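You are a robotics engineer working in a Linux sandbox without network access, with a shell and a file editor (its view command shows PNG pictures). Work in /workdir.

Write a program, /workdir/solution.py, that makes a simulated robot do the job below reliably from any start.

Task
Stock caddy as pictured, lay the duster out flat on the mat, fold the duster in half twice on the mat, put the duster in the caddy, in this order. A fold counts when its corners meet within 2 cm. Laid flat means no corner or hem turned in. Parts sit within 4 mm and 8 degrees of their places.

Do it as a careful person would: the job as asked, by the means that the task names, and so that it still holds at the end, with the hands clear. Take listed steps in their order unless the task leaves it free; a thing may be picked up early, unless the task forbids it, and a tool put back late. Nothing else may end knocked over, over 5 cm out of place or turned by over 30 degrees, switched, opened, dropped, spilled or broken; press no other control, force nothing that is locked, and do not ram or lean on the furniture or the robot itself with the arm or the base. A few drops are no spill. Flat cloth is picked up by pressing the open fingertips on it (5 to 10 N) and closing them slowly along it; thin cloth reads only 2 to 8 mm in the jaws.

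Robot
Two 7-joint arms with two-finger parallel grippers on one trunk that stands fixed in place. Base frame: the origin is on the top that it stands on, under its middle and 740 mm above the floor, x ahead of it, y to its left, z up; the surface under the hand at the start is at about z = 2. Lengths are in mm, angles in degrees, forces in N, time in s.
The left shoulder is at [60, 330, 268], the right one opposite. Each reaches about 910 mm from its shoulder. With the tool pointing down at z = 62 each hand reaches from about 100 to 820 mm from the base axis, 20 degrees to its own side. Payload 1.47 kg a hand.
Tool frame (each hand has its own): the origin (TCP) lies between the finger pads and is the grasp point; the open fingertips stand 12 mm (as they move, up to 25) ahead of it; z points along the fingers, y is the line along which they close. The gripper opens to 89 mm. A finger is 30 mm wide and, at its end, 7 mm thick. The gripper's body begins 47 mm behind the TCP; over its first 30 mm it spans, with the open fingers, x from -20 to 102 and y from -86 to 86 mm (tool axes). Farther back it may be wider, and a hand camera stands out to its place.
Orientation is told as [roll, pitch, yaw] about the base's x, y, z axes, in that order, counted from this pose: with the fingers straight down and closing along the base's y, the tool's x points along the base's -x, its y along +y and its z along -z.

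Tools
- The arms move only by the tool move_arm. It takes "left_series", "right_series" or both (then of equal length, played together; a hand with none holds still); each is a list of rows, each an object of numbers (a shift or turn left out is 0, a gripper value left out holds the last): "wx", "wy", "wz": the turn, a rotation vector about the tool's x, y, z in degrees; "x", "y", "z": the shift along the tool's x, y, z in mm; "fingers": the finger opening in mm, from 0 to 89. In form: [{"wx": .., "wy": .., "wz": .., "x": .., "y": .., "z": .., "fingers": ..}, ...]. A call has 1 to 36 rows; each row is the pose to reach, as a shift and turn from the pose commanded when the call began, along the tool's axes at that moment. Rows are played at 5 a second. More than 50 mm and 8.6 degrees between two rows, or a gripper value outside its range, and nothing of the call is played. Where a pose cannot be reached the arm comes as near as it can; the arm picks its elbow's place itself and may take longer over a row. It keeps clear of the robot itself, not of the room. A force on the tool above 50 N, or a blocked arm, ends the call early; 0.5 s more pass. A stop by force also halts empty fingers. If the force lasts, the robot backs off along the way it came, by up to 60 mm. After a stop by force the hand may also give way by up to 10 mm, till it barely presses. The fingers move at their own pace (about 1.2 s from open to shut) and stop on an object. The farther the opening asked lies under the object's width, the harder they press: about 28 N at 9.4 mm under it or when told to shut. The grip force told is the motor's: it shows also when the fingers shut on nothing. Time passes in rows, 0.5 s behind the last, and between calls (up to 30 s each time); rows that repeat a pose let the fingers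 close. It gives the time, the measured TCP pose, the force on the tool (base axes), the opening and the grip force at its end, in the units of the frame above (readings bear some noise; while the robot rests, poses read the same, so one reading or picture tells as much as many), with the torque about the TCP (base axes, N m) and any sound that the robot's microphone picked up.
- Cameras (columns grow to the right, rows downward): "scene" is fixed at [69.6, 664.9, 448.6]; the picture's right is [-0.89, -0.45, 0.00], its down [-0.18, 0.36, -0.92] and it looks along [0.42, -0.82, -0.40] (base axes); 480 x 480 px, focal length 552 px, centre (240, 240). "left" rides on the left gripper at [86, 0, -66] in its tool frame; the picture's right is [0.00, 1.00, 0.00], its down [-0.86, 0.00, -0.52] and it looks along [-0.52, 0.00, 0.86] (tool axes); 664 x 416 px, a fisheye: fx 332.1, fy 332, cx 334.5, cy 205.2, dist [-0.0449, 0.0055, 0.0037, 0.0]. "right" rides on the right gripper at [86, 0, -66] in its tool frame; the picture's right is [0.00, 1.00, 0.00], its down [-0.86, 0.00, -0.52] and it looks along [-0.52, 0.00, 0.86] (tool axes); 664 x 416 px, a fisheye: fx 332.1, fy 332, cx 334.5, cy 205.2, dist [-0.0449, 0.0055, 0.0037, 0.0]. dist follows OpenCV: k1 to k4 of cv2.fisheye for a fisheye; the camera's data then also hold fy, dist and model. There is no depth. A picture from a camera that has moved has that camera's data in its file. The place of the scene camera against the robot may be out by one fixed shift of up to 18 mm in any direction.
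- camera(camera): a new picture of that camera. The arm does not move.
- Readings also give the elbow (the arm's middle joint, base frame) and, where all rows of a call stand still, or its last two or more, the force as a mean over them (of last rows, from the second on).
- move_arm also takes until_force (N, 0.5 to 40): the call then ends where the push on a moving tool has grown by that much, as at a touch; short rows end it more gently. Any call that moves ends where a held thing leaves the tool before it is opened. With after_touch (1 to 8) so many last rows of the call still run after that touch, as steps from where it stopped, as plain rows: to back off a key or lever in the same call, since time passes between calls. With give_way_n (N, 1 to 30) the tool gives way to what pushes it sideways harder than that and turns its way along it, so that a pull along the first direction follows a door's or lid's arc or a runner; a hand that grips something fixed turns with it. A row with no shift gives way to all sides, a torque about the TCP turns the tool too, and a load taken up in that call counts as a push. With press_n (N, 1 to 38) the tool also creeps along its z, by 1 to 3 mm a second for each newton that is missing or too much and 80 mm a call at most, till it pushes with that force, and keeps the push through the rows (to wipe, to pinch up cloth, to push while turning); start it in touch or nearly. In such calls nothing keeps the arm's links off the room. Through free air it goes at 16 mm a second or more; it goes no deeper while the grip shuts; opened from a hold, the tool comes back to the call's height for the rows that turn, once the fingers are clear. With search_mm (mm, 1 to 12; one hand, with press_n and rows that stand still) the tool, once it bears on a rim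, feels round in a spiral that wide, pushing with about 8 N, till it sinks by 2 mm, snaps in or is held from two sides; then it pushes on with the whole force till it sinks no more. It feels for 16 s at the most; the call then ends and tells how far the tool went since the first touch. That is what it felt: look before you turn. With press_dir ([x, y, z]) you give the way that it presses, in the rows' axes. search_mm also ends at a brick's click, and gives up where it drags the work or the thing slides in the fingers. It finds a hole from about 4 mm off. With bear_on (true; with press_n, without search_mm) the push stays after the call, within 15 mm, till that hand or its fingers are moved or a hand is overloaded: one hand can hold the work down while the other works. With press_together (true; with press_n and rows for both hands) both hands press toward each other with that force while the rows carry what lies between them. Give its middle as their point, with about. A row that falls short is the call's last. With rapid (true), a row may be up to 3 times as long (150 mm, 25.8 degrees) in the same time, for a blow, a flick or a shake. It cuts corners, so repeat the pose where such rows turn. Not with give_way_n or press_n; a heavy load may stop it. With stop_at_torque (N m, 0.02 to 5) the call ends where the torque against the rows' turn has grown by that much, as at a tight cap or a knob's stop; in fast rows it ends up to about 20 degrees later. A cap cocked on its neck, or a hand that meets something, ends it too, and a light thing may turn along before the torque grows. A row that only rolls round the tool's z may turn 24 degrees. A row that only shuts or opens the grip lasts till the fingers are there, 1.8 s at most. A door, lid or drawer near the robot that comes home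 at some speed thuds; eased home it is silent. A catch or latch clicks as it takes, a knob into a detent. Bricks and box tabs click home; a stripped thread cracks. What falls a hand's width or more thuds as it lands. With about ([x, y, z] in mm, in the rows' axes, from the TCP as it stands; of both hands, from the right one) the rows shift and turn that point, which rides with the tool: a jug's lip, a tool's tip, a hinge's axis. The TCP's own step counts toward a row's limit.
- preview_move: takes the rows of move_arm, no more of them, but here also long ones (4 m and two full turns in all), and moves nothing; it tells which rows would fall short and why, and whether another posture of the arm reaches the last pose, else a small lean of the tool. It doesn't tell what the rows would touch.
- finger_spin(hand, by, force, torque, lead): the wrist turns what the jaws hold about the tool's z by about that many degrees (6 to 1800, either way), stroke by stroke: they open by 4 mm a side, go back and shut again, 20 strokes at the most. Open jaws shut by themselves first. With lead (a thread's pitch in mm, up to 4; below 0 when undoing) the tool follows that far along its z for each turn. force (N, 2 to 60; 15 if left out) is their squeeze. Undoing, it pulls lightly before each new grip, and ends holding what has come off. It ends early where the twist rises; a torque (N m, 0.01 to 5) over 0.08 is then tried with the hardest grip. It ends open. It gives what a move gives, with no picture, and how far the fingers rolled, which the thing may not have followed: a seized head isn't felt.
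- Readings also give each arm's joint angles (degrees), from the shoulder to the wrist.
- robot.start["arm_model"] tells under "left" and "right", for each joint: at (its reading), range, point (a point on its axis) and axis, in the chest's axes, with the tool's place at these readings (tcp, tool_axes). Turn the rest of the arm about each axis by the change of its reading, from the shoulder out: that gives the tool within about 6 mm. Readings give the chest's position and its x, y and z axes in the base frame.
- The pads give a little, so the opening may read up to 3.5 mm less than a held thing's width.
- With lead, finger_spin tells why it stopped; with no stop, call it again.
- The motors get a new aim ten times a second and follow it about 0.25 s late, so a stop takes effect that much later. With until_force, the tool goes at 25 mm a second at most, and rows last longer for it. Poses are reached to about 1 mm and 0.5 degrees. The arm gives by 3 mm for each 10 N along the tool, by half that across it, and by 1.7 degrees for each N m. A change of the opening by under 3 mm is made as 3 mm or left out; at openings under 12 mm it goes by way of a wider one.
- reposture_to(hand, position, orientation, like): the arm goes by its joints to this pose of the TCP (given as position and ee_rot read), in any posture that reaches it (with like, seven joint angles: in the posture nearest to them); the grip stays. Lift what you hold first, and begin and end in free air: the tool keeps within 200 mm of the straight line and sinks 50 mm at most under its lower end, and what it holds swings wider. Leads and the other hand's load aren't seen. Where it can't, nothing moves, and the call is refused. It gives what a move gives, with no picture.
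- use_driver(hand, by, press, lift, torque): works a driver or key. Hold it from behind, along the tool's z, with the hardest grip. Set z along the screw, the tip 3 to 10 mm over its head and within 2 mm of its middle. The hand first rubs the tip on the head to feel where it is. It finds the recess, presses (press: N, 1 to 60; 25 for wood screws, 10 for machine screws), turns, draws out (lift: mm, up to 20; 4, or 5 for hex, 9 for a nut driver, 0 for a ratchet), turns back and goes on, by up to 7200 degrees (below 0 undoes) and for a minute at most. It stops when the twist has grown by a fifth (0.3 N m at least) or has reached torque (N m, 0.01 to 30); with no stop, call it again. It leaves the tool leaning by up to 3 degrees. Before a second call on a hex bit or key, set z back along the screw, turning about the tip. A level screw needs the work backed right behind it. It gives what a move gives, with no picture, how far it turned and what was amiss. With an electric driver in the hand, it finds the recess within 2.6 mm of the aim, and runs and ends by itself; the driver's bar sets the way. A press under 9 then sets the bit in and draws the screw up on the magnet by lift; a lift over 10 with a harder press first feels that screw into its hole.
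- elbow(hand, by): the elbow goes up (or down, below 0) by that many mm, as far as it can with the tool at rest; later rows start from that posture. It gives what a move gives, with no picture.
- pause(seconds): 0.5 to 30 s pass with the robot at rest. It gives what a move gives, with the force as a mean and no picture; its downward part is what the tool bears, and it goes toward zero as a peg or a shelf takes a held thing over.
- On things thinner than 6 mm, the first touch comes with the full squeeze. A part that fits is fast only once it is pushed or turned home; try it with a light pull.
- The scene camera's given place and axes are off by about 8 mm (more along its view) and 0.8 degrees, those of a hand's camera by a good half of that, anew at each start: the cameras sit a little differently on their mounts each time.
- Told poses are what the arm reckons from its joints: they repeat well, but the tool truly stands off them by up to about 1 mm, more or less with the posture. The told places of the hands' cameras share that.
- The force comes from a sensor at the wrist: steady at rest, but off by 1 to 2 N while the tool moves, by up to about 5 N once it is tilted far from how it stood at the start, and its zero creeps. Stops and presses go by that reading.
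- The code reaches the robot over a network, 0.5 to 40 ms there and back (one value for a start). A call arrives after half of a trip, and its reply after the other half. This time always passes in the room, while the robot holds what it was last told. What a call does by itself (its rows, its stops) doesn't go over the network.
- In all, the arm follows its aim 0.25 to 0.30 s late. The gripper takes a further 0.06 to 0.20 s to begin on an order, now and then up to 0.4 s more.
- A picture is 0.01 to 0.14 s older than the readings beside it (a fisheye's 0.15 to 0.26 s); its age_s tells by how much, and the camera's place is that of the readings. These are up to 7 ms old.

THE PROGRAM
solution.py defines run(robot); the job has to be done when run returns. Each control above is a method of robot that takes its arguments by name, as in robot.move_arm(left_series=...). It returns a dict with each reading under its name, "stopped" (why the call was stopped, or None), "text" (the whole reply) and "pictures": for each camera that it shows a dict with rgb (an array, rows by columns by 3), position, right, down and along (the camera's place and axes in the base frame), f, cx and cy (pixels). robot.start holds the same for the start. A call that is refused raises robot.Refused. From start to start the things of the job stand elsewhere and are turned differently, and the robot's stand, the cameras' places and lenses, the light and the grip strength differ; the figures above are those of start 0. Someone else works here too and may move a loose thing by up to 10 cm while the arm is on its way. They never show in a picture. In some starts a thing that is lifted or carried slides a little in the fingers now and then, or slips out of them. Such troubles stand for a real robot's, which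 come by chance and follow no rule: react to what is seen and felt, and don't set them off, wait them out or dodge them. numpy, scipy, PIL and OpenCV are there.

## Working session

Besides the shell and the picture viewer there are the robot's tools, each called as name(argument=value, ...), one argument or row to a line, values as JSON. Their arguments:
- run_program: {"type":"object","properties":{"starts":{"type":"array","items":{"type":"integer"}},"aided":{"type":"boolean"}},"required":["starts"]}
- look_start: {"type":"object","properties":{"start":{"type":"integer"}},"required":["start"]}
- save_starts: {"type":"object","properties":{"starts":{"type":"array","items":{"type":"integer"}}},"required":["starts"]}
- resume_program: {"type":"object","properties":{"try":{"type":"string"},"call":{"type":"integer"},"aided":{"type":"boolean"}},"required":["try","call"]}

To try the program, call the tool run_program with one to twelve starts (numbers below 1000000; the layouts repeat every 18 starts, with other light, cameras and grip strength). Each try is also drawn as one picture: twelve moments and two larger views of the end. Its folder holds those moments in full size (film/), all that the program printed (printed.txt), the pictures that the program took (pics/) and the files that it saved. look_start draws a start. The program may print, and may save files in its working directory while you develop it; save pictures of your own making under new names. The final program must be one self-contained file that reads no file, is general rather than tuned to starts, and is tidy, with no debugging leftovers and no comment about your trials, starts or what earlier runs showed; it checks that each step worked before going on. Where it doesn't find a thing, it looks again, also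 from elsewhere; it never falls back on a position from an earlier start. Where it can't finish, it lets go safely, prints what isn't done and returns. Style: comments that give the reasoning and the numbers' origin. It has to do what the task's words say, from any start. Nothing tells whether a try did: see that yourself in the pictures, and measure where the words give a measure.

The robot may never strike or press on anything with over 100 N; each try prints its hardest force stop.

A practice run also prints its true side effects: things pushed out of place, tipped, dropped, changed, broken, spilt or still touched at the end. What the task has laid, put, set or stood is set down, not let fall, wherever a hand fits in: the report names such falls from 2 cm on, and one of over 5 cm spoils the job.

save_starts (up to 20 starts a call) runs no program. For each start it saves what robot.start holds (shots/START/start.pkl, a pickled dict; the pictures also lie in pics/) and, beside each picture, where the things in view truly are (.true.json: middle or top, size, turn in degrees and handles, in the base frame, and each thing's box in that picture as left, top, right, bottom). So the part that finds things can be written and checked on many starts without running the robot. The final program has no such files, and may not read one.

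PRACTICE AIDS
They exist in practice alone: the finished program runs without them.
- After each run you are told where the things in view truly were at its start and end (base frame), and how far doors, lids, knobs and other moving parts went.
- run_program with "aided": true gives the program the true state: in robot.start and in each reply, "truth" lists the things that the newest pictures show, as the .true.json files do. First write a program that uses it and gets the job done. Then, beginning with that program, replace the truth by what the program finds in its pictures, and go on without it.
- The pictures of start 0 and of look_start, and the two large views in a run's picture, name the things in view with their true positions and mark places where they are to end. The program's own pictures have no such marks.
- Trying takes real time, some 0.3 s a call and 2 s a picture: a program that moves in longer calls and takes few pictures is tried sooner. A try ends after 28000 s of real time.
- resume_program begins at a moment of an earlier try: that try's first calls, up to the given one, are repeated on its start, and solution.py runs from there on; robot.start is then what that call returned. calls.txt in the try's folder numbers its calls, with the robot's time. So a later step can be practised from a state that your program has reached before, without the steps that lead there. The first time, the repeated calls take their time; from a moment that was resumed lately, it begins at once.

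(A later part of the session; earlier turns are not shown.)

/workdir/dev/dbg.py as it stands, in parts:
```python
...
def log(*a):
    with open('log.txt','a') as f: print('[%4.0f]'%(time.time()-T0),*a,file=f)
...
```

```bash
cd /workdir; python3 dev/cs.py $(ls runs | grep '^085_')
```

```text
== 085_start18
=.24@253 TRAIL [2.9] =.32@296 Pf:A46/ [3.6,6.1] =.34@363 Pn:B46/C43 [2.5,2.2] =.41@428 Pn:D59/C33 [2.5,2.2] =.78@488 S2 =.87@518 DRAW =.95@540 S1 =.98@584 FOLD [2.9,2.9] =.49@642{12,24} 1[-0,2]0.966[15.3.7.9]SPREAD283xy283 [2.5] =.25@683{27,7,10,24,9,20} 2[1,6]0.968[4.9.4.7]SPREAD27xy25 STOW !the fingers missed one of the  =.25@731{26,9,8,25,8,22} 2[1,7]0.932[8.16.4.8]SPREAD26xy25 REDO TRAIL [8.3] =.28@774 Pn:/B21C31 [6.5,2.2] =.30@861 Pf:B52/ [4.3,2.5] =.40@925 Pn:A52/B33D42A55 [2.9,2.2] =.74@984 S2 =.77@1015 Pm:B31/C30 [0.0,2.5] [2.5] =.84@1103 S3 =.97@1139 DRAW =.97@1159 FOLD [2.5,2.2] =.46@1221{51,7} 1[-1,1]0.917[4.19.16.13]SPREAD275xy275 REDO TRAIL [2.2] =.24@1262 Pn:A29D58/D32B56 [1.1,2.5] [2.9] =.37@1351 Pn:D27A40/C42 [2.2,0.0] [6.5] =.37@1470 Pf:/ [1.4,3.6] TIMEUP
== 085_start20
=.25@319 TRAIL [4.0] =.38@368 Pn:C23/D35 [4.8,2.4] =.69@434 Pm:B38/A37 [2.0,2.0] !there is no room to lay the du =.25@510 TRAIL [3.2] =.35@544 Pn:C39/D41A43 [2.4,2.0] =.41@599 Pf:C16/B27 [3.6,2.4] =.82@667 S0 =.93@702 Pm:D33/A39 [2.4,2.4] =.83@770 S3 =.85@809 DRAW =.95@837 DRAW =.96@861 S0 =.98@895 FOLD [2.4,2.4] =.48@946{9,4} 1[0,-2]0.972[2.2.12.13]SPREAD276xy276 [2.8] =.25@989{6,80,80,8,10,79} 2[-2,2]0.976[5.4.6.4]SPREAD80xy80 STOW =.26@1037{34,82,86,28,7,76} 2[7,18]0.872[8.22.15.13]SPREAD86xy86 REDO TRAIL [2.0] =.43@1094 Pn:C53/D14B50 [2.4,2.4] =.71@1160 Pn:B37/C31 [2.4,3.2] =.72@1232 S2 =.93@1265 Pf:A31/D13 [2.4,1.6] =.75@1328 S0 =.94@1360 Pm:B32/C32 [2.4,2.4] =.87@1427 S3 =.96@1469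 DRAW =.96@1498 S1- S0 =.98@1533 FOLD [2.4,2.4] =.49@1590{5,9} 1[-0,0]0.98[13.3.8.8]SPREAD280xy280 [3.2] =.25@1636{84,15,5,11,82} 2[1,5]0.947[7.12.11.3]SPREAD95xy95 REDO TRAIL [4.0] =.25@1692 Pn:B44/A29D33 TIMEUP
== 085_start21
=.24@192 TRAIL [6.4] =.27@240 Pn:/C42 [4.4,3.2] =.28@307 Pf:D28/C56 [2.3,2.3] =.74@376 S0- Pm:A42/B40 [2.0,2.3] =.85@447 S3 =.96@486 DRAW =.96@513 S0 =.98@546 S2- S1 =.99@581 FOLD [2.9,2.3] =.49@635{6,8} 1[-1,-1]0.988[2.3.9.3]SPREAD280xy280 [4.0] =.25@680{6,14,13,16,11,17} 2[-2,5]0.98[2.4.6.6]SPREAD17xy17 !there is no room to lay the du =.25@705{6,14,13,16,11,17} 2[-1,4]0.978[3.4.5.7]SPREAD17xy17 !there is no room to lay the du =.25@725{6,14,13,16,11,17} 2[-1,4]0.977[3.4.5.7]SPREAD17xy17 !there is no room to lay the du =.25@745{6,14,13,16,11,17} 2[-2,5]0.98[2.4.6.6]SPREAD17xy17 REDO TRAIL [2.0] =.31@792 Pn:B15A38/D27 [2.0,2.0] =.54@866 Pn:A34/D31 [2.3,2.0] =.78@931 S2 =.85@966 DRAW =.89@994 DRAW =.88@1014 DRAW =.89@1039 Pn:B34/A32 [2.3,0.0] [2.3] =.81@1130 S2 =.90@1161 Pf:C26/D17 [2.3,2.3] =.72@1223 Pm:B22/A26 [2.9,2.3] =.66@1291 Pn:D28/C27 [3.2,0.0] [2.3] =.75@1378 S2- Pf:A20/B20 [2.3,2.3] =.69@1449 Pm:D18/C28 [2.0,4.0] =.67@1520 Pn:B18/A21 [4.0,2.3] =.68@1582 Pm:B19/A21 [3.2,2.0] TIMEUP
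== 085_start22
=.25@285 TRAIL [1.6] =.34@326 Pn:B32C36/D18A29 [1.6,1.9] !the right hand did not arrive: !the right hand did not arrive: !the right hand did not arrive: =.30@427 Pf:A33B36/D32 [2.6,2.6] =.61@487 Pn:B33A55/C33 [2.6,2.6] =.88@552 S2 =.96@581 Pm:B32/C32 [2.6,2.6] =.82@647 S3 =.87@684 DRAW =.95@712 DRAW =.95@735 S1 =.98@772 FOLD [1.9,2.6] =.48@825{5,10} 1[1,-1]0.959[2.3.9.10]SPREAD275xy275 [2.9] =.25@872{13,9,3,11,8,11} 2[-0,4]0.969[7.3.7.4]SPREAD13xy13 STOW =.26@919{12,12,6,12,9,18} 2[2,12]0.933[7.8.6.13]SPREAD18xy18 REDO TRAIL [2.6] =.42@969 Pn:C40/A39 [1.9,0.0] [2.6] =.39@1116 Pf:B17D28/A34 [1.9,2.6] =.89@1186 S0 =.97@1219 Pm:C34/B33 [2.9,2.6] =.89@1284 S3 =.98@1323 DRAW =.98@1352 DRAW =.98@1377 FOLD [2.6,2.6] =.49@1429{22,21} 1[-1,8]0.955[14.16.14.13]SPREAD291xy291 REDO TRAIL [2.6] =.26@1470 Pn:D44A50/B26 [6.7,1.9] =.30@1540 Pn:B29D43A46/C33 [2.9,1.9] =.77@1606 S2 =.85@1640 Pm:B35/C41 TIMEUP
== 085_start25
=.23@220 TRAIL [3.2] =.39@260 Pn:C42/D33 [2.4,2.0] =.66@326 Pf:B32/A15 [2.0,2.4] =.75@392 S0 =.83@427 DRAW =.88@448 S3- S0 =.89@474 DRAW =.93@492 S3- S2 =.97@520 DRAW =.97@544 FOLD [2.4,2.0] =.48@595{13,6} 1[1,1]0.959[3.6.5.15]SPREAD277xy277 [2.7] =.25@645{7,57,57,2,5,57} 2[1,4]0.951[10.13.13.2]SPREAD57xy57 REDO TRAIL [2.7] =.33@686 Pn:D16A26/B42 [2.0,2.4] =.70@748 Pm:A33/B30 [2.4,2.7] =.82@818 S3 =.94@858 DRAW =.94@880 DRAW =.92@899 S0 =.94@930 DRAW =.95@955 S1 =.98@991 FOLD [2.0,2.7] =.49@1044{6,5} 1[-0,1]0.971[5.3.11.12]SPREAD277xy277 [3.2] =.26@1093{32,3,33,5,31,5} 2[3,17]0.915[6.26.27.3]SPREAD33xy33 REDO TRAIL [2.0] =.26@1133 Pn:/C38B58 [3.6,2.0] =.57@1199 Pf:A30/D14 [2.0,4.1] =.82@1264 S0- Pm:B32/C35 [2.4,2.4] =.81@1324 S3 =.96@1366 DRAW =.96@1384 S1 =.98@1416 FOLD [2.4,2.0] =.49@1468{15,10} 1[-0,1]0.978[4.3.7.9]SPREAD278xy278 [2.7] =.25@1515{5,16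,13,11,14,14} 2[1,4]0.964[6.5.4.4]SPREAD16xy14 STOW =.26@1561{4,12,16,9,12,16} 2[5,6]0.961[10.6.4.8]SPREAD16xy16 DONE =.26@1564{4,12,16,9,12,16} 2[5,6]0.961[10.6.4.8]SPREAD16xy16 REDO TRAIL [2.0] =.37@1622 Pn:C38/D22B56 [1.5,0.0] [2.7,2.4] TIMEUP
== 085_start26
=.22@277 TRAIL [2.3] =.30@327 Pn:C55/D50 [2.3,6.8] =.34@408 Pf:B30/A37 [2.3,2.3] =.62@472 Pm:C32/D20 [2.3,2.3] =.82@546 S3- DRAW =.82@576 S3- DRAW =.84@606 S3- DRAW =.84@632 S3- Pn:A36/B33 [2.0,2.0] =.89@696 S2 =.96@733 Pm:B33/C33 [2.3,2.0] =.90@791 S3 =.97@826 DRAW =.96@844 DRAW =.96@869 S1 =.98@910 FOLD [2.3,2.3] =.49@965{6,2} 1[-1,2]0.975[2.2.3.8]SPREAD277xy277 [2.9] =.25@1009{11,7,7,9,2,12} 2[2,3]0.976[6.3.8.2]SPREAD12xy12 STOW =.27@1058{12,11,10,9,7,19} 2[4,13]0.953[2.8.7.13]SPREAD19xy19 REDO TRAIL [2.3] =.35@1112 Pn:A41D59/ [1.6,2.3] =.41@1176 Pf:D15/C26 [2.3,2.3] =.46@1244 Pn:A19/B28 [2.3,2.3] =.78@1310 S2 =.83@1346 Pm:A12/B31 [1.6,2.0] =.76@1417 S3 =.82@1458 DRAW =.82@1489 DRAW =.82@1518 DRAW =.82@1548 Pn:C20/D22 [2.3,2.3] =.85@1618 S2 =.90@1648 Pm:C16/D31 [2.0,2.3] =.77@1716 S3 =.90@1762 DRAW =.93@1790 DRAW TIMEUP
== 085_start27
=.25@219 TRAIL [4.1] =.40@266 Pn:C36/B43 [2.2,9.2] =.64@336 Pf:C24/D21 [3.3,2.2] =.72@405 S0- Pm:B26/A30 [2.2,2.2] =.80@471 S3- Pf:D35/A35 [2.2,2.2] =.93@539 S0 =.96@575 Pm:C34/B31 [1.9,1.9] =.92@645 S3 =.98@686 DRAW =.98@705 DRAW =.98@730 FOLD [3.0,2.2] =.49@790{6,3} 1[-0,2]0.98[3.3.8.2]SPREAD278xy278 [11.1] =.27@835{7,42,4,43,41,3} 2[8,19]0.884[14.20.26.3]SPREAD43xy43 REDO TRAIL [1.9] =.40@883 Pn:C22B34/ [1.9,1.9] =.71@950 Pf:C28/D32 [2.2,3.3] =.79@1010 S0 =.86@1042 Pm:B19/A22 [2.2,2.2] =.74@1108 S3- Pn:D33/C34 [2.2,2.2] =.80@1162 S2 =.86@1199 Pn:C39/B48 [1.5,1.5] [3.7,2.2] =.85@1301 S2 =.96@1333 TRAIL [1.1] [1.1] !the fingers came up empty =.94@1383 S2 =.96@1413 TRAIL [1.5] [2.2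] =.55@1468 Pn:A37/B19 [4.1,2.2] =.67@1536 Pn:B28/A38 [1.1,2.2] [3.3] =.76@1627 S2- Pn:/A29 [2.2,2.2] TIMEUP
== 085_start28
=.25@535 TRAIL [2.9] =.30@579 Pn:B34/C57 [1.9,1.9] =.72@648 S2 =.76@678 Pn:A41/B37 [1.9,1.9] =.84@736 S2 =.91@771 DRAW =.92@793 Pn:D34/A33 [2.6,2.6] =.89@860 S2 =.97@890 DRAW =.97@910 FOLD [2.6,1.9] =.49@966{4,7} 1[-1,1]0.978[6.3.10.4]SPREAD278xy278 [10.9] =.26@1009{37,2,35,6,33,5} 2[7,15]0.891[10.17.23.4]SPREAD37xy36 REDO TRAIL [1.9] =.35@1044 Pn:B26A59/C33D33 [5.8,1.6] =.46@1106 Pn:C42/D30 [1.6,10.2] !left and right hand did not ar =.30@1174 TRAIL [2.9] =.36@1212 Pn:D24/B34 [0.0,6.4] [1.9] =.42@1298 Pf:D25/C9A32 [2.6,2.6] =.86@1362 S0 =.96@1402 Pm:C30/B24 [1.9,1.9] =.86@1467 S3 =.98@1510 DRAW =.98@1529 FOLD [1.9,2.6] =.48@1584{23,12} 1[-0,1]0.962[14.4.10.10]SPREAD280xy280 [2.9] =.27@1634{18,50,25,48,31,23} 2[11,19]0.896[10.16.34.8]SPREAD50xy49 REDO TRAIL [1.9] =.29@1670 Pn:B26/A23D23 [3.2,1.9] =.31@1748 Pf:/ [2.6,1.9] TIMEUP
== 085_start30
=.23@254 TRAIL [2.4] =.36@294 Pn:C59/A42 [4.5,6.0] =.47@360 Pn:C49/D32A55 [3.3,3.3] =.49@424 Pf:B21/A52 [2.1,2.1] =.70@482 Pm:C33/D12 [2.1,2.7] =.73@550 S3 =.93@585 DRAW =.95@612 DRAW =.94@635 DRAW =.94@659 Pf:A30/D37 [2.4,2.1] =.81@723 S0- Pm:B21/C32 [1.5,1.5] [2.7,2.4] =.77@818 S3 =.82@848 DRAW =.85@875 DRAW =.84@899 DRAW =.84@923 Pf:D9/C30 [2.4,1.2] [2.4] =.79@1010 S0 =.86@1046 Pm:D7/C29 [4.8,6.3] =.74@1111 S3- Pn:A40/B24 [2.1,1.5] [2.1] =.88@1186 S2 =.94@1225 Pm:A30/B20 [2.4,2.4] =.84@1282 S3 =.93@1322 DRAW =.95@1348 Pn:D36/A35 [2.1,2.1] =.88@1415 S2 =.94@1452 Pm:B23/A37 [2.1,2.1] =.88@1523 S3 =.96@1560 DRAW =.97@1588 Pm:C36/B23 [0.0,2.4] [2.1] =.84@1679 S3 TIMEUP
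== 085_start34
=.25@206 TRAIL [3.6] =.36@247 Pn:A43/B34C39 [4.4,2.9] =.36@320 Pf:D36/ [2.0,5.6] =.55@396 Pn:A35/C25B31 [2.9,3.6] !left and right hand did not ar =.34@442 Pn:B5D34/C34 [3.6,1.6] =.47@514 Pn:B8D37/C59 [3.6,3.2] =.47@582 Pn:A57/B7D39 [0.0,3.2] [3.2] =.47@661 Pn:A38/B13D42 [2.3,3.6] =.49@723 Pn:A34/B16D38 [2.3,6.0] =.49@783 Pn:A34/B20D37 [5.2,6.4] !left and right hand did not ar =.23@854 TRAIL [3.2] =.42@894 Pn:B33/A45 [1.6,2.0] =.63@971 Pn:C36/B39 [2.3,2.0] =.87@1036 S2 =.90@1067 Pm:C33/B29 [2.3,2.3] =.74@1141 S3 =.85@1183 DRAW =.93@1209 DRAW =.93@1232 S1 =.96@1268 S2 =.98@1296 FOLD [2.9,2.9] =.48@1344{23,21} 1[-0,8]0.941[15.18.15.14]SPREAD291xy291 REDO TRAIL [2.0] =.26@1387 Pn:D51A59/B30C37A51 [4.4,2.0] =.54@1461 Pn:/B29A59 [3.6,2.3] TIMEUP
== 085_start35
=.24@330 TRAIL [2.8] =.33@371 Pn:B36/ [2.5,2.5] =.75@451 S2 =.85@481 Pm:A42/D40 [2.5,2.5] =.90@562 S3 =.97@604 DRAW =.97@623 FOLD [2.5,2.8] =.49@681{10,8} 1[1,3]0.96[3.2.8.15]SPREAD280xy280 [2.8] =.25@722{12,12,11,8,10,14} 2[1,5]0.972[9.3.7.9]SPREAD14xy13 STOW =.27@769{27,13,6,16,14,25} 2[5,16]0.947[9.14.12.12]SPREAD27xy26 REDO TRAIL [2.0] =.41@811 Pn:/D37 [0.0,2.0] [0.0] !the fingers came up empty =.41@873 Pn:/D31 [0.0,2.5] [2.5] =.78@954 S2 =.84@987 DRAW =.85@1007 DRAW =.85@1031 DRAW =.85@1054 S1 =.88@1085 S0- S2 =.87@1115 S0 =.93@1156 S3- S1 =.94@1192 S3- Pm:C12/D31 [2.5,2.5] =.82@1257 S3 =.88@1297 DRAW =.88@1318 DRAW =.87@1344 S2 =.90@1375 DRAW =.90@1399 S1 =.94@1436 S3 =.94@1468 S0 =.94@1497 S2 =.95@1523 Pn:A36/B33 [2.5,2.5] =.90@1589 S2 =.98@1624 DRAW =.97@1644 FOLD [2.5,2.5] =.49@1694{3,6} 1[-2,2]0.977[3.4.3.6]SPREAD277xy277 [4.0] =.25@1743{9,8,7,11,5,14} 2[2,2]0.978[7.3.6.3]SPREAD14xy13 STOW =.26@1789{7,11,9,10,7,16} 2[3,10]0.942[7.9.5.17]SPREAD16xy16 DONE =.26@1792{7,11,9,10,7,16} 2[3,10]0.941[4.9.7.17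]SPREAD16xy16 REDO TRAIL [2.0] =.33@1841 Pn:C40/D15A46B56 [3.2,0.0] TIMEUP
== 085_start45
=.25@240 TRAIL [3.1] =.35@286 Pn:/A34B35C51 [2.1,1.8] =.35@354 Pf:D30/B53A56 [3.5,0.0] [2.4] =.51@433 Pn:A17C33/B31 [2.8,3.1] =.86@494 S2 =.96@530 Pf:D36/A39 [2.4,2.4] =.88@604 S0 =.96@639 Pm:C31/B31 [2.4,1.8] =.85@697 S3 =.95@744 DRAW =.97@762 DRAW =.97@787 S1- S2- S0 =.97@818 DRAW =.97@834 S1- S2- S3- S1- Pf:A32/B32 [1.0,2.4] [8.4] =.85@916 S0 =.97@949 Pm:D24/C31 [2.4,2.1] =.91@1021 S3 =.96@1066 DRAW =.96@1096 DRAW =.98@1120 DRAW =.98@1144 Pf:B31/C34 [3.1,2.4] =.88@1212 S0 =.97@1248 Pm:A31/D15 [2.8,2.4] =.87@1318 S3 =.99@1365 DRAW =.98@1383 Pf:C32/D16 [3.5,0.0] [3.1] =.92@1480 S0 =.98@1517 Pm:B32/A30 [2.8,3.5] !there is no room to lay the du =.43@1596 Pn:C39/A35 [3.5,0.7] [3.5] =.39@1682 Pf:C44/B36D55 [0.0,2.1] [8.8] TIMEUP
```

```bash
cd /workdir && cat > dev/g1.sh <<'E'
for r in "$@"; do echo "== $r"; awk '/FOLD \(/{print prev} /LOOK/{prev=$0} /FOLD \(/{f=1} /TRAIL|PAIR/{f=0} f' runs/$r/log.txt | grep -vE 'level|squared|False|True|relocate' | cut -c8-${W:-235} | sed -E "s/AB [0-9]+ DC [0-9]+ AD [0-9]+ BC [0-9]+ AC [0-9]+ BD [0-9]+ //; s/'left': //; s/'right': //; s/ open .*//" ; done
E
sh dev/g1.sh 085_start20 085_start25 085_start21 085_start22 085_start26
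```

```text
== 085_start20
LOOK 0.98 t 895 [[456,-322,6],[186,-313,3],[190,-43,2],[461,-50,12]] top 12 0.99
FOLD (30, {0.0, 0.0}, (105, 24), 60, 20.0) [ 0. -1.] [{'l': ([326, -79, 28], 88), 'r': ([321, -286, 28], 88)}, {'l': ([404, -73, 36], 89), 'r': ([404, -280, 36], 89)}]
pinched [2.4, 2.4] from [12.8, 11.6] t 925 [[441,-322,5],[203,-315,3],[208,-41,2],[447,-51,12]] top 22 0.88
hung t 931 [[212,-313,26],[201,-307,29],[217,-44,39],[219,-50,26]] top 164 0.11
LOOK 0.48 t 946 [[283,-315,2],[280,-308,6],[287,-39,2],[285,-42,2]] top 16 0.49
  PACK 1 [ 0. -2.] 0.972 [ 2.  2. 12. 13.] SPREAD 276 xy 276
SWING (-1, -1, 15) [{'r': ([404, -297, 27], -91)}, {'r': ([419, -59, 37], -271)}]
pinched [2.8] from [12.0] t 968 [[282,-313,2],[289,-305,5],[287,-41,3],[286,-43,2]] top 21 0.48
let go t 980 [[286,-39,8],[320,-111,4],[293,-36,2],[286,-40,2]] top 33 0.25
LOOK 0.25 t 989 [[286,-39,8],[320,-111,4],[293,-36,2],[286,-40,2]] top 33 0.25
  PACK 2 [-2.  2.] 0.976 [5. 4. 6. 4.] SPREAD 80 xy 80
STOW (-1, 68, 25, -10, 0) [{'r': ([409, -107, 26], -90)}, {'r': ([340, -239, 44], -180)}, {'r': ([232, -586, 39], -180)}]
gathered T [-0.08  0.04  0.01] t=1016.5 right [390.8, -107.4, 31.0] [-13.4, -0.3, -90.7] F [1.3, -1.2, 8.6]
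spine drop 4.0 t 1018 [[289,-34,6],[320,-112,5],[294,-31,2],[288,-35,2]] top 52 0.21
turned t 1022 [[419,-143,8],[340,-164,5],[421,-144,2],[416,-136,2]] top 56 0.22
let go t 1032 [[322,-493,9],[237,-506,7],[317,-490,5],[302,-466,5]] top 52 0.26
LOOK 0.26 t 1037 [[322,-493,9],[237,-506,7],[317,-490,5],[302,-466,5]] top 52 0.25
  PACK 2 [ 7. 18.] 0.872 [ 8. 22. 15. 13.] SPREAD 86 xy 86
REDO
LOOK 0.98 t 1533 [[194,-43,2],[467,-54,2],[458,-330,2],[184,-314,8]] top 10 0.99
FOLD (18, {0.0, 0.0}, (105, 24), 60, 20.0) [ 0. -1.] [{'l': ([331, -70, 27], 87), 'r': ([321, -302, 27], 87)}, {'l': ([404, -60, 36], 89), 'r': ([404, -293, 36], 89)}]
pinched [2.4, 2.4] from [12.4, 12.4] t 1570 [[211,-42,2],[453,-56,2],[442,-332,2],[201,-315,8]] top 26 0.88
hung t 1576 [[202,-38,31],[197,-50,31],[216,-317,30],[182,-306,35]] top 165 0.13
LOOK 0.49 t 1590 [[282,-38,3],[283,-43,2],[284,-318,4],[283,-311,10]] top 19 0.5
  PACK 1 [-0.  0.] 0.98 [13.  3.  8.  8.] SPREAD 280 xy 280
SWING (-1, -1, 15) [{'r': ([407, -295, 27], -90)}, {'r': ([418, -57, 37], -270)}]
pinched [3.2] from [11.6] t 1615 [[287,-42,3],[286,-45,2],[282,-318,5],[289,-314,12]] top 18 0.49
let go t 1627 [[288,-41,3],[286,-45,2],[286,-30,2],[330,-114,6]] top 32 0.26
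LOOK 0.25 t 1636 [[288,-41,3],[286,-45,2],[286,-30,2],[330,-114,6]] top 32 0.26
  PACK 2 [1. 5.] 0.947 [ 7. 12. 11.  3.] SPREAD 95 xy 95
REDO
== 085_start25
LOOK 0.97 t 544 [[507,-243,2],[243,-301,5],[181,-40,5],[447,23,2]] top 10 0.98
FOLD (30, {0.0, 0.0}, (65, 24), 60, 20.0) [ 0. -1.] [{'l': ([322, -41, 28], 102), 'r': ([367, -240, 28], 102)}, {'l': ([409, -25, 36], 90), 'r': ([410, -229, 36], 90)}]
pinched [2.4, 2.0] from [13.3, 12.4] t 574 [[491,-248,2],[258,-300,6],[196,-35,5],[433,18,2]] top 19 0.88
hung t 580 [[209,-265,35],[206,-260,29],[195,10,32],[208,6,28]] top 165 0.12
LOOK 0.48 t 595 [[296,-268,5],[286,-261,10],[285,9,9],[287,4,7]] top 22 0.5
  PACK 1 [1. 1.] 0.959 [ 3.  6.  5. 15.] SPREAD 277 xy 277
SWING (-1, -1, 15) [{'r': ([410, -248, 27], -90)}, {'r': ([421, -10, 37], -270)}]
pinched [2.7] from [12.1] t 624 [[298,-268,3],[291,-260,6],[287,3,9],[288,2,7]] top 22 0.47
let go t 636 [[293,9,7],[334,-31,10],[290,5,6],[290,4,4]] top 34 0.24
LOOK 0.25 t 645 [[293,9,7],[334,-31,10],[290,5,6],[290,4,4]] top 34 0.24
  PACK 2 [1. 4.] 0.951 [10. 13. 13.  2.] SPREAD 57 xy 57
REDO
LOOK 0.98 t 991 [[220,-258,2],[232,14,2],[506,4,7],[493,-271,3]] top 10 0.99
FOLD (30, {0.0, 0.0}, (65, 24), 60, 20.0) [ 0. -1.] [{'l': ([368, -23, 28], 86), 'r': ([356, -230, 28], 86)}, {'l': ([409, -23, 36], 90), 'r': ([410, -231, 36], 90)}]
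pinched [2.0, 2.7] from [12.4, 12.4] t 1023 [[233,-256,2],[249,12,2],[491,5,7],[476,-271,3]] top 21 0.88
hung t 1029 [[208,-263,30],[223,2,34],[232,8,29],[228,-262,28]] top 164 0.11
LOOK 0.49 t 1044 [[289,-264,3],[286,6,3],[288,11,2],[295,-266,2]] top 18 0.51
  PACK 1 [-0.  1.] 0.971 [ 5.  3. 11. 12.] SPREAD 277 xy 277
SWING (-1, -1, 15) [{'r': ([413, -244, 27], -89)}, {'r': ([421, -6, 37], -269)}]
pinched [3.2] from [12.4] t 1072 [[293,-270,3],[289,4,3],[291,10,2],[292,-267,2]] top 19 0.49
let go t 1084 [[311,34,6],[291,8,4],[291,10,2],[288,12,6]] top 20 0.28
LOOK 0.26 t 1093 [[311,34,6],[291,8,4],[291,10,2],[288,12,6]] top 20 0.28
  PACK 2 [ 3. 17.] 0.915 [ 6. 26. 27.  3.] SPREAD 33 xy 33
REDO
LOOK 0.98 t 1416 [[216,13,2],[491,7,2],[489,-264,8],[214,-262,3]] top 9 0.98
FOLD (30, {0.0, 0.0}, (65, 24), 60, 20.0) [ 0. -1.] [{'l': ([353, -23, 28], 89), 'r': ([351, -230, 28], 89)}, {'l': ([409, -24, 36], 90), 'r': ([410, -230, 36], 90)}]
pinched [2.4, 2.0] from [12.8, 12.8] t 1447 [[232,13,2],[477,5,2],[475,-265,8],[229,-261,3]] top 23 0.88
hung t 1453 [[209,7,29],[200,-6,31],[212,-265,26],[207,-259,27]] top 164 0.1
LOOK 0.49 t 1468 [[285,9,7],[294,-2,12],[292,-269,2],[285,-263,7]] top 16 0.51
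  PACK 1 [-0.  1.] 0.978 [4. 3. 7. 9.] SPREAD 278 xy 278
SWING (-1, -1, 15) [{'r': ([411, -246, 27], -90)}, {'r': ([421, -8, 37], -270)}]
pinched [2.7] from [12.4] t 1494 [[290,7,8],[299,-5,12],[284,-269,2],[279,-263,6]] top 17 0.49
let go t 1506 [[296,13,7],[298,1,11],[289,11,19],[296,15,12]] top 19 0.26
LOOK 0.25 t 1515 [[296,13,7],[298,1,11],[289,11,19],[296,15,12]] top 19 0.26
  PACK 2 [1. 4.] 0.964 [6. 5. 4. 4.] SPREAD 16 xy 14
STOW (-1, 68, 25, -10, 0) [{'r': ([413, -57, 26], -91)}, {'r': ([344, -188, 44], -179)}, {'r': ([279, -537, 39], -179)}]
gathered T [0.07 0.   0.  ] t=1540.4 right [395.4, -56.3, 28.0] [-12.9, 0.1, -91.1] F [2.1, -0.6, 6.1]
spine drop 3.6 t 1542 [[286,8,6],[289,-5,9],[278,3,15],[285,9,9]] top 35 0.22
turned t 1546 [[411,-76,6],[398,-80,9],[405,-67,15],[411,-75,9]] top 45 0.23
let go t 1556 [[346,-419,6],[331,-416,12],[342,-414,16],[347,-419,10]] top 27 0.26
LOOK 0.26 t 1561 [[346,-419,6],[331,-416,12],[342,-414,16],[347,-419,10]] top 27 0.26
  PACK 2 [5. 6.] 0.961 [10.  6.  4.  8.] SPREAD 16 xy 16
DONE 1560.9
LOOK 0.26 t 1564 [[346,-419,6],[331,-416,12],[342,-414,16],[347,-419,10]] top 27 0.26
  PACK 2 [5. 6.] 0.961 [10.  6.  4.  8.] SPREAD 16 xy 16
REDO
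== 085_start21
LOOK 0.99 t 581 [[170,-307,6],[189,-34,3],[464,-52,12],[445,-324,4]] top 12 0.99
FOLD (18, {0.0, 0.0}, (125, 24), 60, 20.0) [0. 1.] [{'l': ([326, -64, 28], 85), 'r': ([308, -295, 28], 85)}, {'l': ([421, -61, 36], 90), 'r': ([421, -293, 36], 90)}]
pinched [2.9, 2.3] from [12.0, 13.3] t 615 [[185,-308,6],[205,-36,3],[449,-52,12],[430,-323,4]] top 18 0.89
hung t 621 [[212,-316,31],[218,-44,30],[241,-43,27],[231,-311,25]] top 163 0.11
LOOK 0.49 t 635 [[296,-315,7],[297,-41,5],[301,-35,2],[297,-312,2]] top 14 0.5
  PACK 1 [-1. -1.] 0.988 [2. 3. 9. 3.] SPREAD 280 xy 280
SWING (1, 1, 15) [{'r': ([424, -59, 27], -270)}, {'r': ([432, -297, 37], -90)}]
pinched [4.0] from [12.3] t 659 [[297,-314,7],[293,-44,6],[295,-38,2],[297,-311,2]] top 20 0.48
let go t 671 [[300,-318,5],[312,-322,6],[302,-319,16],[298,-313,2]] top 23 0.26
LOOK 0.25 t 680 [[300,-318,5],[312,-322,6],[302,-319,16],[298,-313,2]] top 23 0.26
  PACK 2 [-2.  5.] 0.98 [2. 4. 6. 6.] SPREAD 17 xy 17
TROUBLE there is no room to lay the duster in the caddy
LOOK 0.25 t 705 [[300,-318,5],[312,-322,6],[302,-319,16],[298,-313,2]] top 23 0.26
  PACK 2 [-1.  4.] 0.978 [3. 4. 5. 7.] SPREAD 17 xy 17
TROUBLE there is no room to lay the duster in the caddy
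LOOK 0.25 t 725 [[300,-318,5],[312,-322,6],[302,-319,16],[298,-313,2]] top 23 0.26
  PACK 2 [-1.  4.] 0.977 [3. 4. 5. 7.] SPREAD 17 xy 17
TROUBLE there is no room to lay the duster in the caddy
LOOK 0.25 t 745 [[300,-318,5],[312,-322,6],[302,-319,16],[298,-313,2]] top 23 0.26
  PACK 2 [-2.  5.] 0.98 [2. 4. 6. 6.] SPREAD 17 xy 17
REDO
== 085_start22
LOOK 0.98 t 772 [[208,-95,2],[484,-76,3],[501,-347,6],[228,-364,6]] top 9 0.99
FOLD (30, {0.0, 0.0}, (65, 24), 60, 20.0) [ 0. -1.] [{'l': ([349, -119, 28], 93), 'r': ([361, -324, 28], 93)}, {'l': ([412, -124, 36], 89), 'r': ([412, -329, 36], 89)}]
pinched [1.9, 2.6] from [12.8, 11.5] t 804 [[226,-92,2],[469,-79,3],[486,-350,5],[243,-362,5]] top 19 0.88
hung t 811 [[218,-97,31],[222,-93,27],[218,-359,25],[201,-356,30]] top 165 0.1
LOOK 0.48 t 825 [[288,-92,3],[292,-90,2],[290,-365,2],[289,-359,10]] top 19 0.5
  PACK 1 [ 1. -1.] 0.959 [ 2.  3.  9. 10.] SPREAD 275 xy 275
SWING (-1, -1, 15) [{'r': ([415, -345, 27], -90)}, {'r': ([425, -107, 37], -270)}]
pinched [2.9] from [13.1] t 851 [[288,-92,3],[292,-90,2],[288,-363,2],[287,-357,10]] top 21 0.48
let go t 863 [[291,-88,4],[293,-88,2],[294,-87,11],[303,-84,5]] top 17 0.26
LOOK 0.25 t 872 [[291,-88,4],[293,-88,2],[294,-87,11],[303,-84,5]] top 17 0.26
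  PACK 2 [-0.  4.] 0.969 [7. 3. 7. 4.] SPREAD 13 xy 13
STOW (-1, 68, 25, -10, 0) [{'r': ([416, -158, 26], -92)}, {'r': ([347, -287, 44], -180)}, {'r': ([281, -637, 39], -180)}]
gathered T [-0.08  0.06  0.03] t=898.7 right [398.9, -156.0, 32.0] [-13.4, 0.2, -91.8] F [-1.0, 3.2, 9.7]
spine drop 3.5 t 900 [[293,-89,4],[295,-89,2],[295,-88,10],[304,-85,6]] top 47 0.22
turned t 904 [[418,-182,4],[418,-182,2],[417,-185,11],[422,-193,5]] top 57 0.22
let go t 914 [[354,-527,6],[352,-521,5],[349,-530,13],[357,-538,8]] top 34 0.26
LOOK 0.26 t 919 [[354,-527,6],[352,-521,5],[349,-530,13],[357,-538,8]] top 34 0.26
  PACK 2 [ 2. 12.] 0.933 [ 7.  8.  6. 13.] SPREAD 18 xy 18
REDO
LOOK 0.98 t 1377 [[495,-112,7],[222,-102,2],[209,-373,2],[484,-382,2]] top 9 0.98
FOLD (30, {0.0, 0.0}, (65, 24), 60, 20.0) [ 0. -1.] [{'l': ([358, -140, 28], 86), 'r': ([347, -345, 28], 86)}, {'l': ([412, -124, 36], 89), 'r': ([412, -329, 36], 89)}]
pinched [2.6, 2.6] from [13.1, 14.1] t 1408 [[467,-103,7],[238,-110,2],[239,-383,2],[469,-377,2]] top 18 0.84
hung t 1415 [[221,-83,42],[209,-103,27],[212,-371,43],[233,-346,27]] top 164 0.13
LOOK 0.49 t 1429 [[305,-80,2],[294,-99,4],[304,-371,2],[292,-354,5]] top 16 0.52
  PACK 1 [-1.  8.] 0.955 [14. 16. 14. 13.] SPREAD 291 xy 291
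REDO
== 085_start26
LOOK 0.98 t 910 [[166,-88,5],[443,-97,2],[438,-367,2],[167,-365,4]] top 12 1.0
FOLD (18, {0.0, 0.0}, (125, 24), 60, 20.0) [ 0. -1.] [{'l': ([303, -112, 28], 89), 'r': ([301, -343, 28], 89)}, {'l': ([421, -110, 36], 90), 'r': ([421, -341, 36], 90)}]
pinched [2.3, 2.3] from [13.3, 12.3] t 945 [[182,-88,5],[425,-96,2],[423,-368,2],[180,-364,4]] top 21 0.89
hung t 951 [[208,-86,31],[221,-93,29],[225,-361,25],[223,-360,29]] top 165 0.11
LOOK 0.49 t 965 [[298,-87,8],[301,-92,6],[299,-364,4],[297,-363,5]] top 15 0.51
  PACK 1 [-1.  2.] 0.975 [2. 2. 3. 8.] SPREAD 277 xy 277
SWING (-1, -1, 15) [{'r': ([423, -343, 27], -90)}, {'r': ([433, -105, 37], -270)}]
pinched [2.9] from [13.7] t 988 [[298,-87,8],[301,-92,6],[298,-363,4],[297,-362,5]] top 23 0.49
let go t 1000 [[301,-84,8],[303,-90,5],[303,-84,9],[311,-81,6]] top 18 0.27
LOOK 0.25 t 1009 [[301,-84,8],[303,-90,5],[303,-84,9],[311,-81,6]] top 18 0.27
  PACK 2 [2. 3.] 0.976 [6. 3. 8. 2.] SPREAD 12 xy 12
STOW (-1, 68, 25, -10, 0) [{'r': ([424, -152, 26], -91)}, {'r': ([354, -283, 44], -180)}, {'r': ([229, -635, 39], -180)}]
gathered T [ 0.   -0.03  0.02] t=1035.7 right [406.4, -151.7, 28.8] [-12.9, 0.1, -91.2] F [1.8, -0.3, 5.8]
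spine drop 3.6 t 1037 [[296,-87,8],[298,-93,5],[299,-88,9],[306,-84,5]] top 41 0.22
turned t 1041 [[423,-178,8],[417,-177,5],[422,-181,9],[426,-188,6]] top 54 0.22
let go t 1052 [[301,-524,11],[292,-519,10],[296,-529,12],[301,-536,9]] top 33 0.26
LOOK 0.27 t 1058 [[301,-524,11],[292,-519,10],[296,-529,12],[301,-536,9]] top 32 0.26
  PACK 2 [ 4. 13.] 0.953 [ 2.  8.  7. 13.] SPREAD 19 xy 19
REDO
```

```bash
cd /workdir && grep -B12 -A6 -m1 'TROUBLE' runs/085_start22/log.txt | cut -c8-260; grep -n 'skew' runs/085_*/log.txt | sed 's/runs.085_//; s/.log.txt:[0-9]*:\[ *[0-9]*\]//' | tr '\n' ' '
```

```text
hanging t 314 [[157,43,263],[102,33,287],[181,59,113],[127,102,117]] AB 160 DC 193 AD 61 BC 69 AC 153 BD 185 top 391 0.11 open 1.6 89.0
released t 320 [[439,58,1],[423,29,1],[331,43,1],[271,77,5]] AB 169 DC 93 AD 33 BC 69 AC 109 BD 159 top 32 0.35 open 39.7 89.0
LOOK 0.34 t 326 [[439,58,1],[423,29,1],[331,43,1],[271,77,5]] AB 169 DC 93 AD 33 BC 69 AC 109 BD 159 top 32 0.35 open 89.0 89.0
    False [140. 173.  66. 254.] [34. 92. 24. 71.] 57.1 S.S. [413.  68.  20.] [257. 156.] [0.4, 0.8, 1.3, 2.5]
PAIR way -1 course 180 span 145 splay 24 {'left': ([298, 59], 117, 'B32 C36'), 'right': ([441, 28], 305, 'D18 A29')}
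squared from [ 52. -18.  -4. 164. -44.  18.  26.] in 1.2 t=334.2 left [298.8, 60.2, 110.1] [-16.6, 17.5, 115.0] F [-0.6, -0.2, -0.3] open 30.4 0.1 q [29, -20, 22, 165, -21, 13, 10] 
  level l-0.5 r-0.8 l-1.0 r-0.6 l-0.5 r-0.5 l-0.2 r-0.3
pinched [1.6, 1.9] from [1.6, 1.9] t 382 [[434,61,3],[410,19,1],[332,42,1],[290,82,1]] AB 146 DC 81 AD 48 BC 58 AC 104 BD 136 top 30 0.33 open 1.6 1.9
  taut 130 + 174 of 230 tension 1.7 (0.0) True
hanging t 393 [[328,90,160],[312,-44,312],[308,50,183],[355,255,312]] AB 226 DC 160 AD 203 BC 247 AC 50 BD 302 top 346 0.17 open 1.6 1.9
  lay [{'l': [641, 224, 358], 'r': [641, -56, 358]}, {'l': [303, 224, 34], 'r': [303, -56, 34]}]
released t 406 [[499,76,1],[304,-99,2],[428,59,1],[308,256,1]] AB 262 DC 201 AD 262 BC 231 AC 73 BD 355 top 23 0.54 open 39.7 40.0
TROUBLE the right hand did not arrive: stopped in row 6 (left hand): the force on the tool passed its limit at 59 N (the readings are from after the stop); the commanded pose is now the measured one
TROUBLE the right hand did not arrive: stopped in row 5 (left hand): the force on the tool passed its limit at 73 N (the readings are from after the stop); the commanded pose is now the measured one
TROUBLE the right hand did not arrive: stopped in row 5 (left hand): the force on the tool passed its limit at 69 N (the readings are from after the stop); the commanded pose is now the measured one
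LOOK 0.30 t 427 [[396,154,1],[336,-30,2],[287,110,11],[410,220,5]] AB 68 DC 149 AD 194 BC 165 AC 118 BD 261 top 63 0.31 open 89.0 40.0
    False [244. 113. 222.  39.] [21. 19. 34. 71.] 56.6 S... [340. 107. -20.] [131. 253.] [0.6, 3.5, 4.2, 4.4]
PAIR way 1 course 0 span 195 splay 0 {'left': ([410, 183], 248, 'A33 B36'), 'right': ([337, 2], 220, 'D32')}
  level l1.1 r0.1 l0.9 r0.2 l0.8 r-0.1 l0.7 r-0.0 l0.2 r-0.1
start18 skew 9.7 start18 skew -5.9 start20 skew -1.9 start20 skew -2.9 start21 skew 7.2 start22 skew -0.4 start22 skew 6.8 start25 skew -2.3 start25 skew 4.0 start25 skew -4.8 start26 skew -4.1 start27 skew 3.7 start28 skew 2.7 start28 skew 5.3 start34 skew 3.4 start35 skew -9.6 start35 skew -2.5 
```

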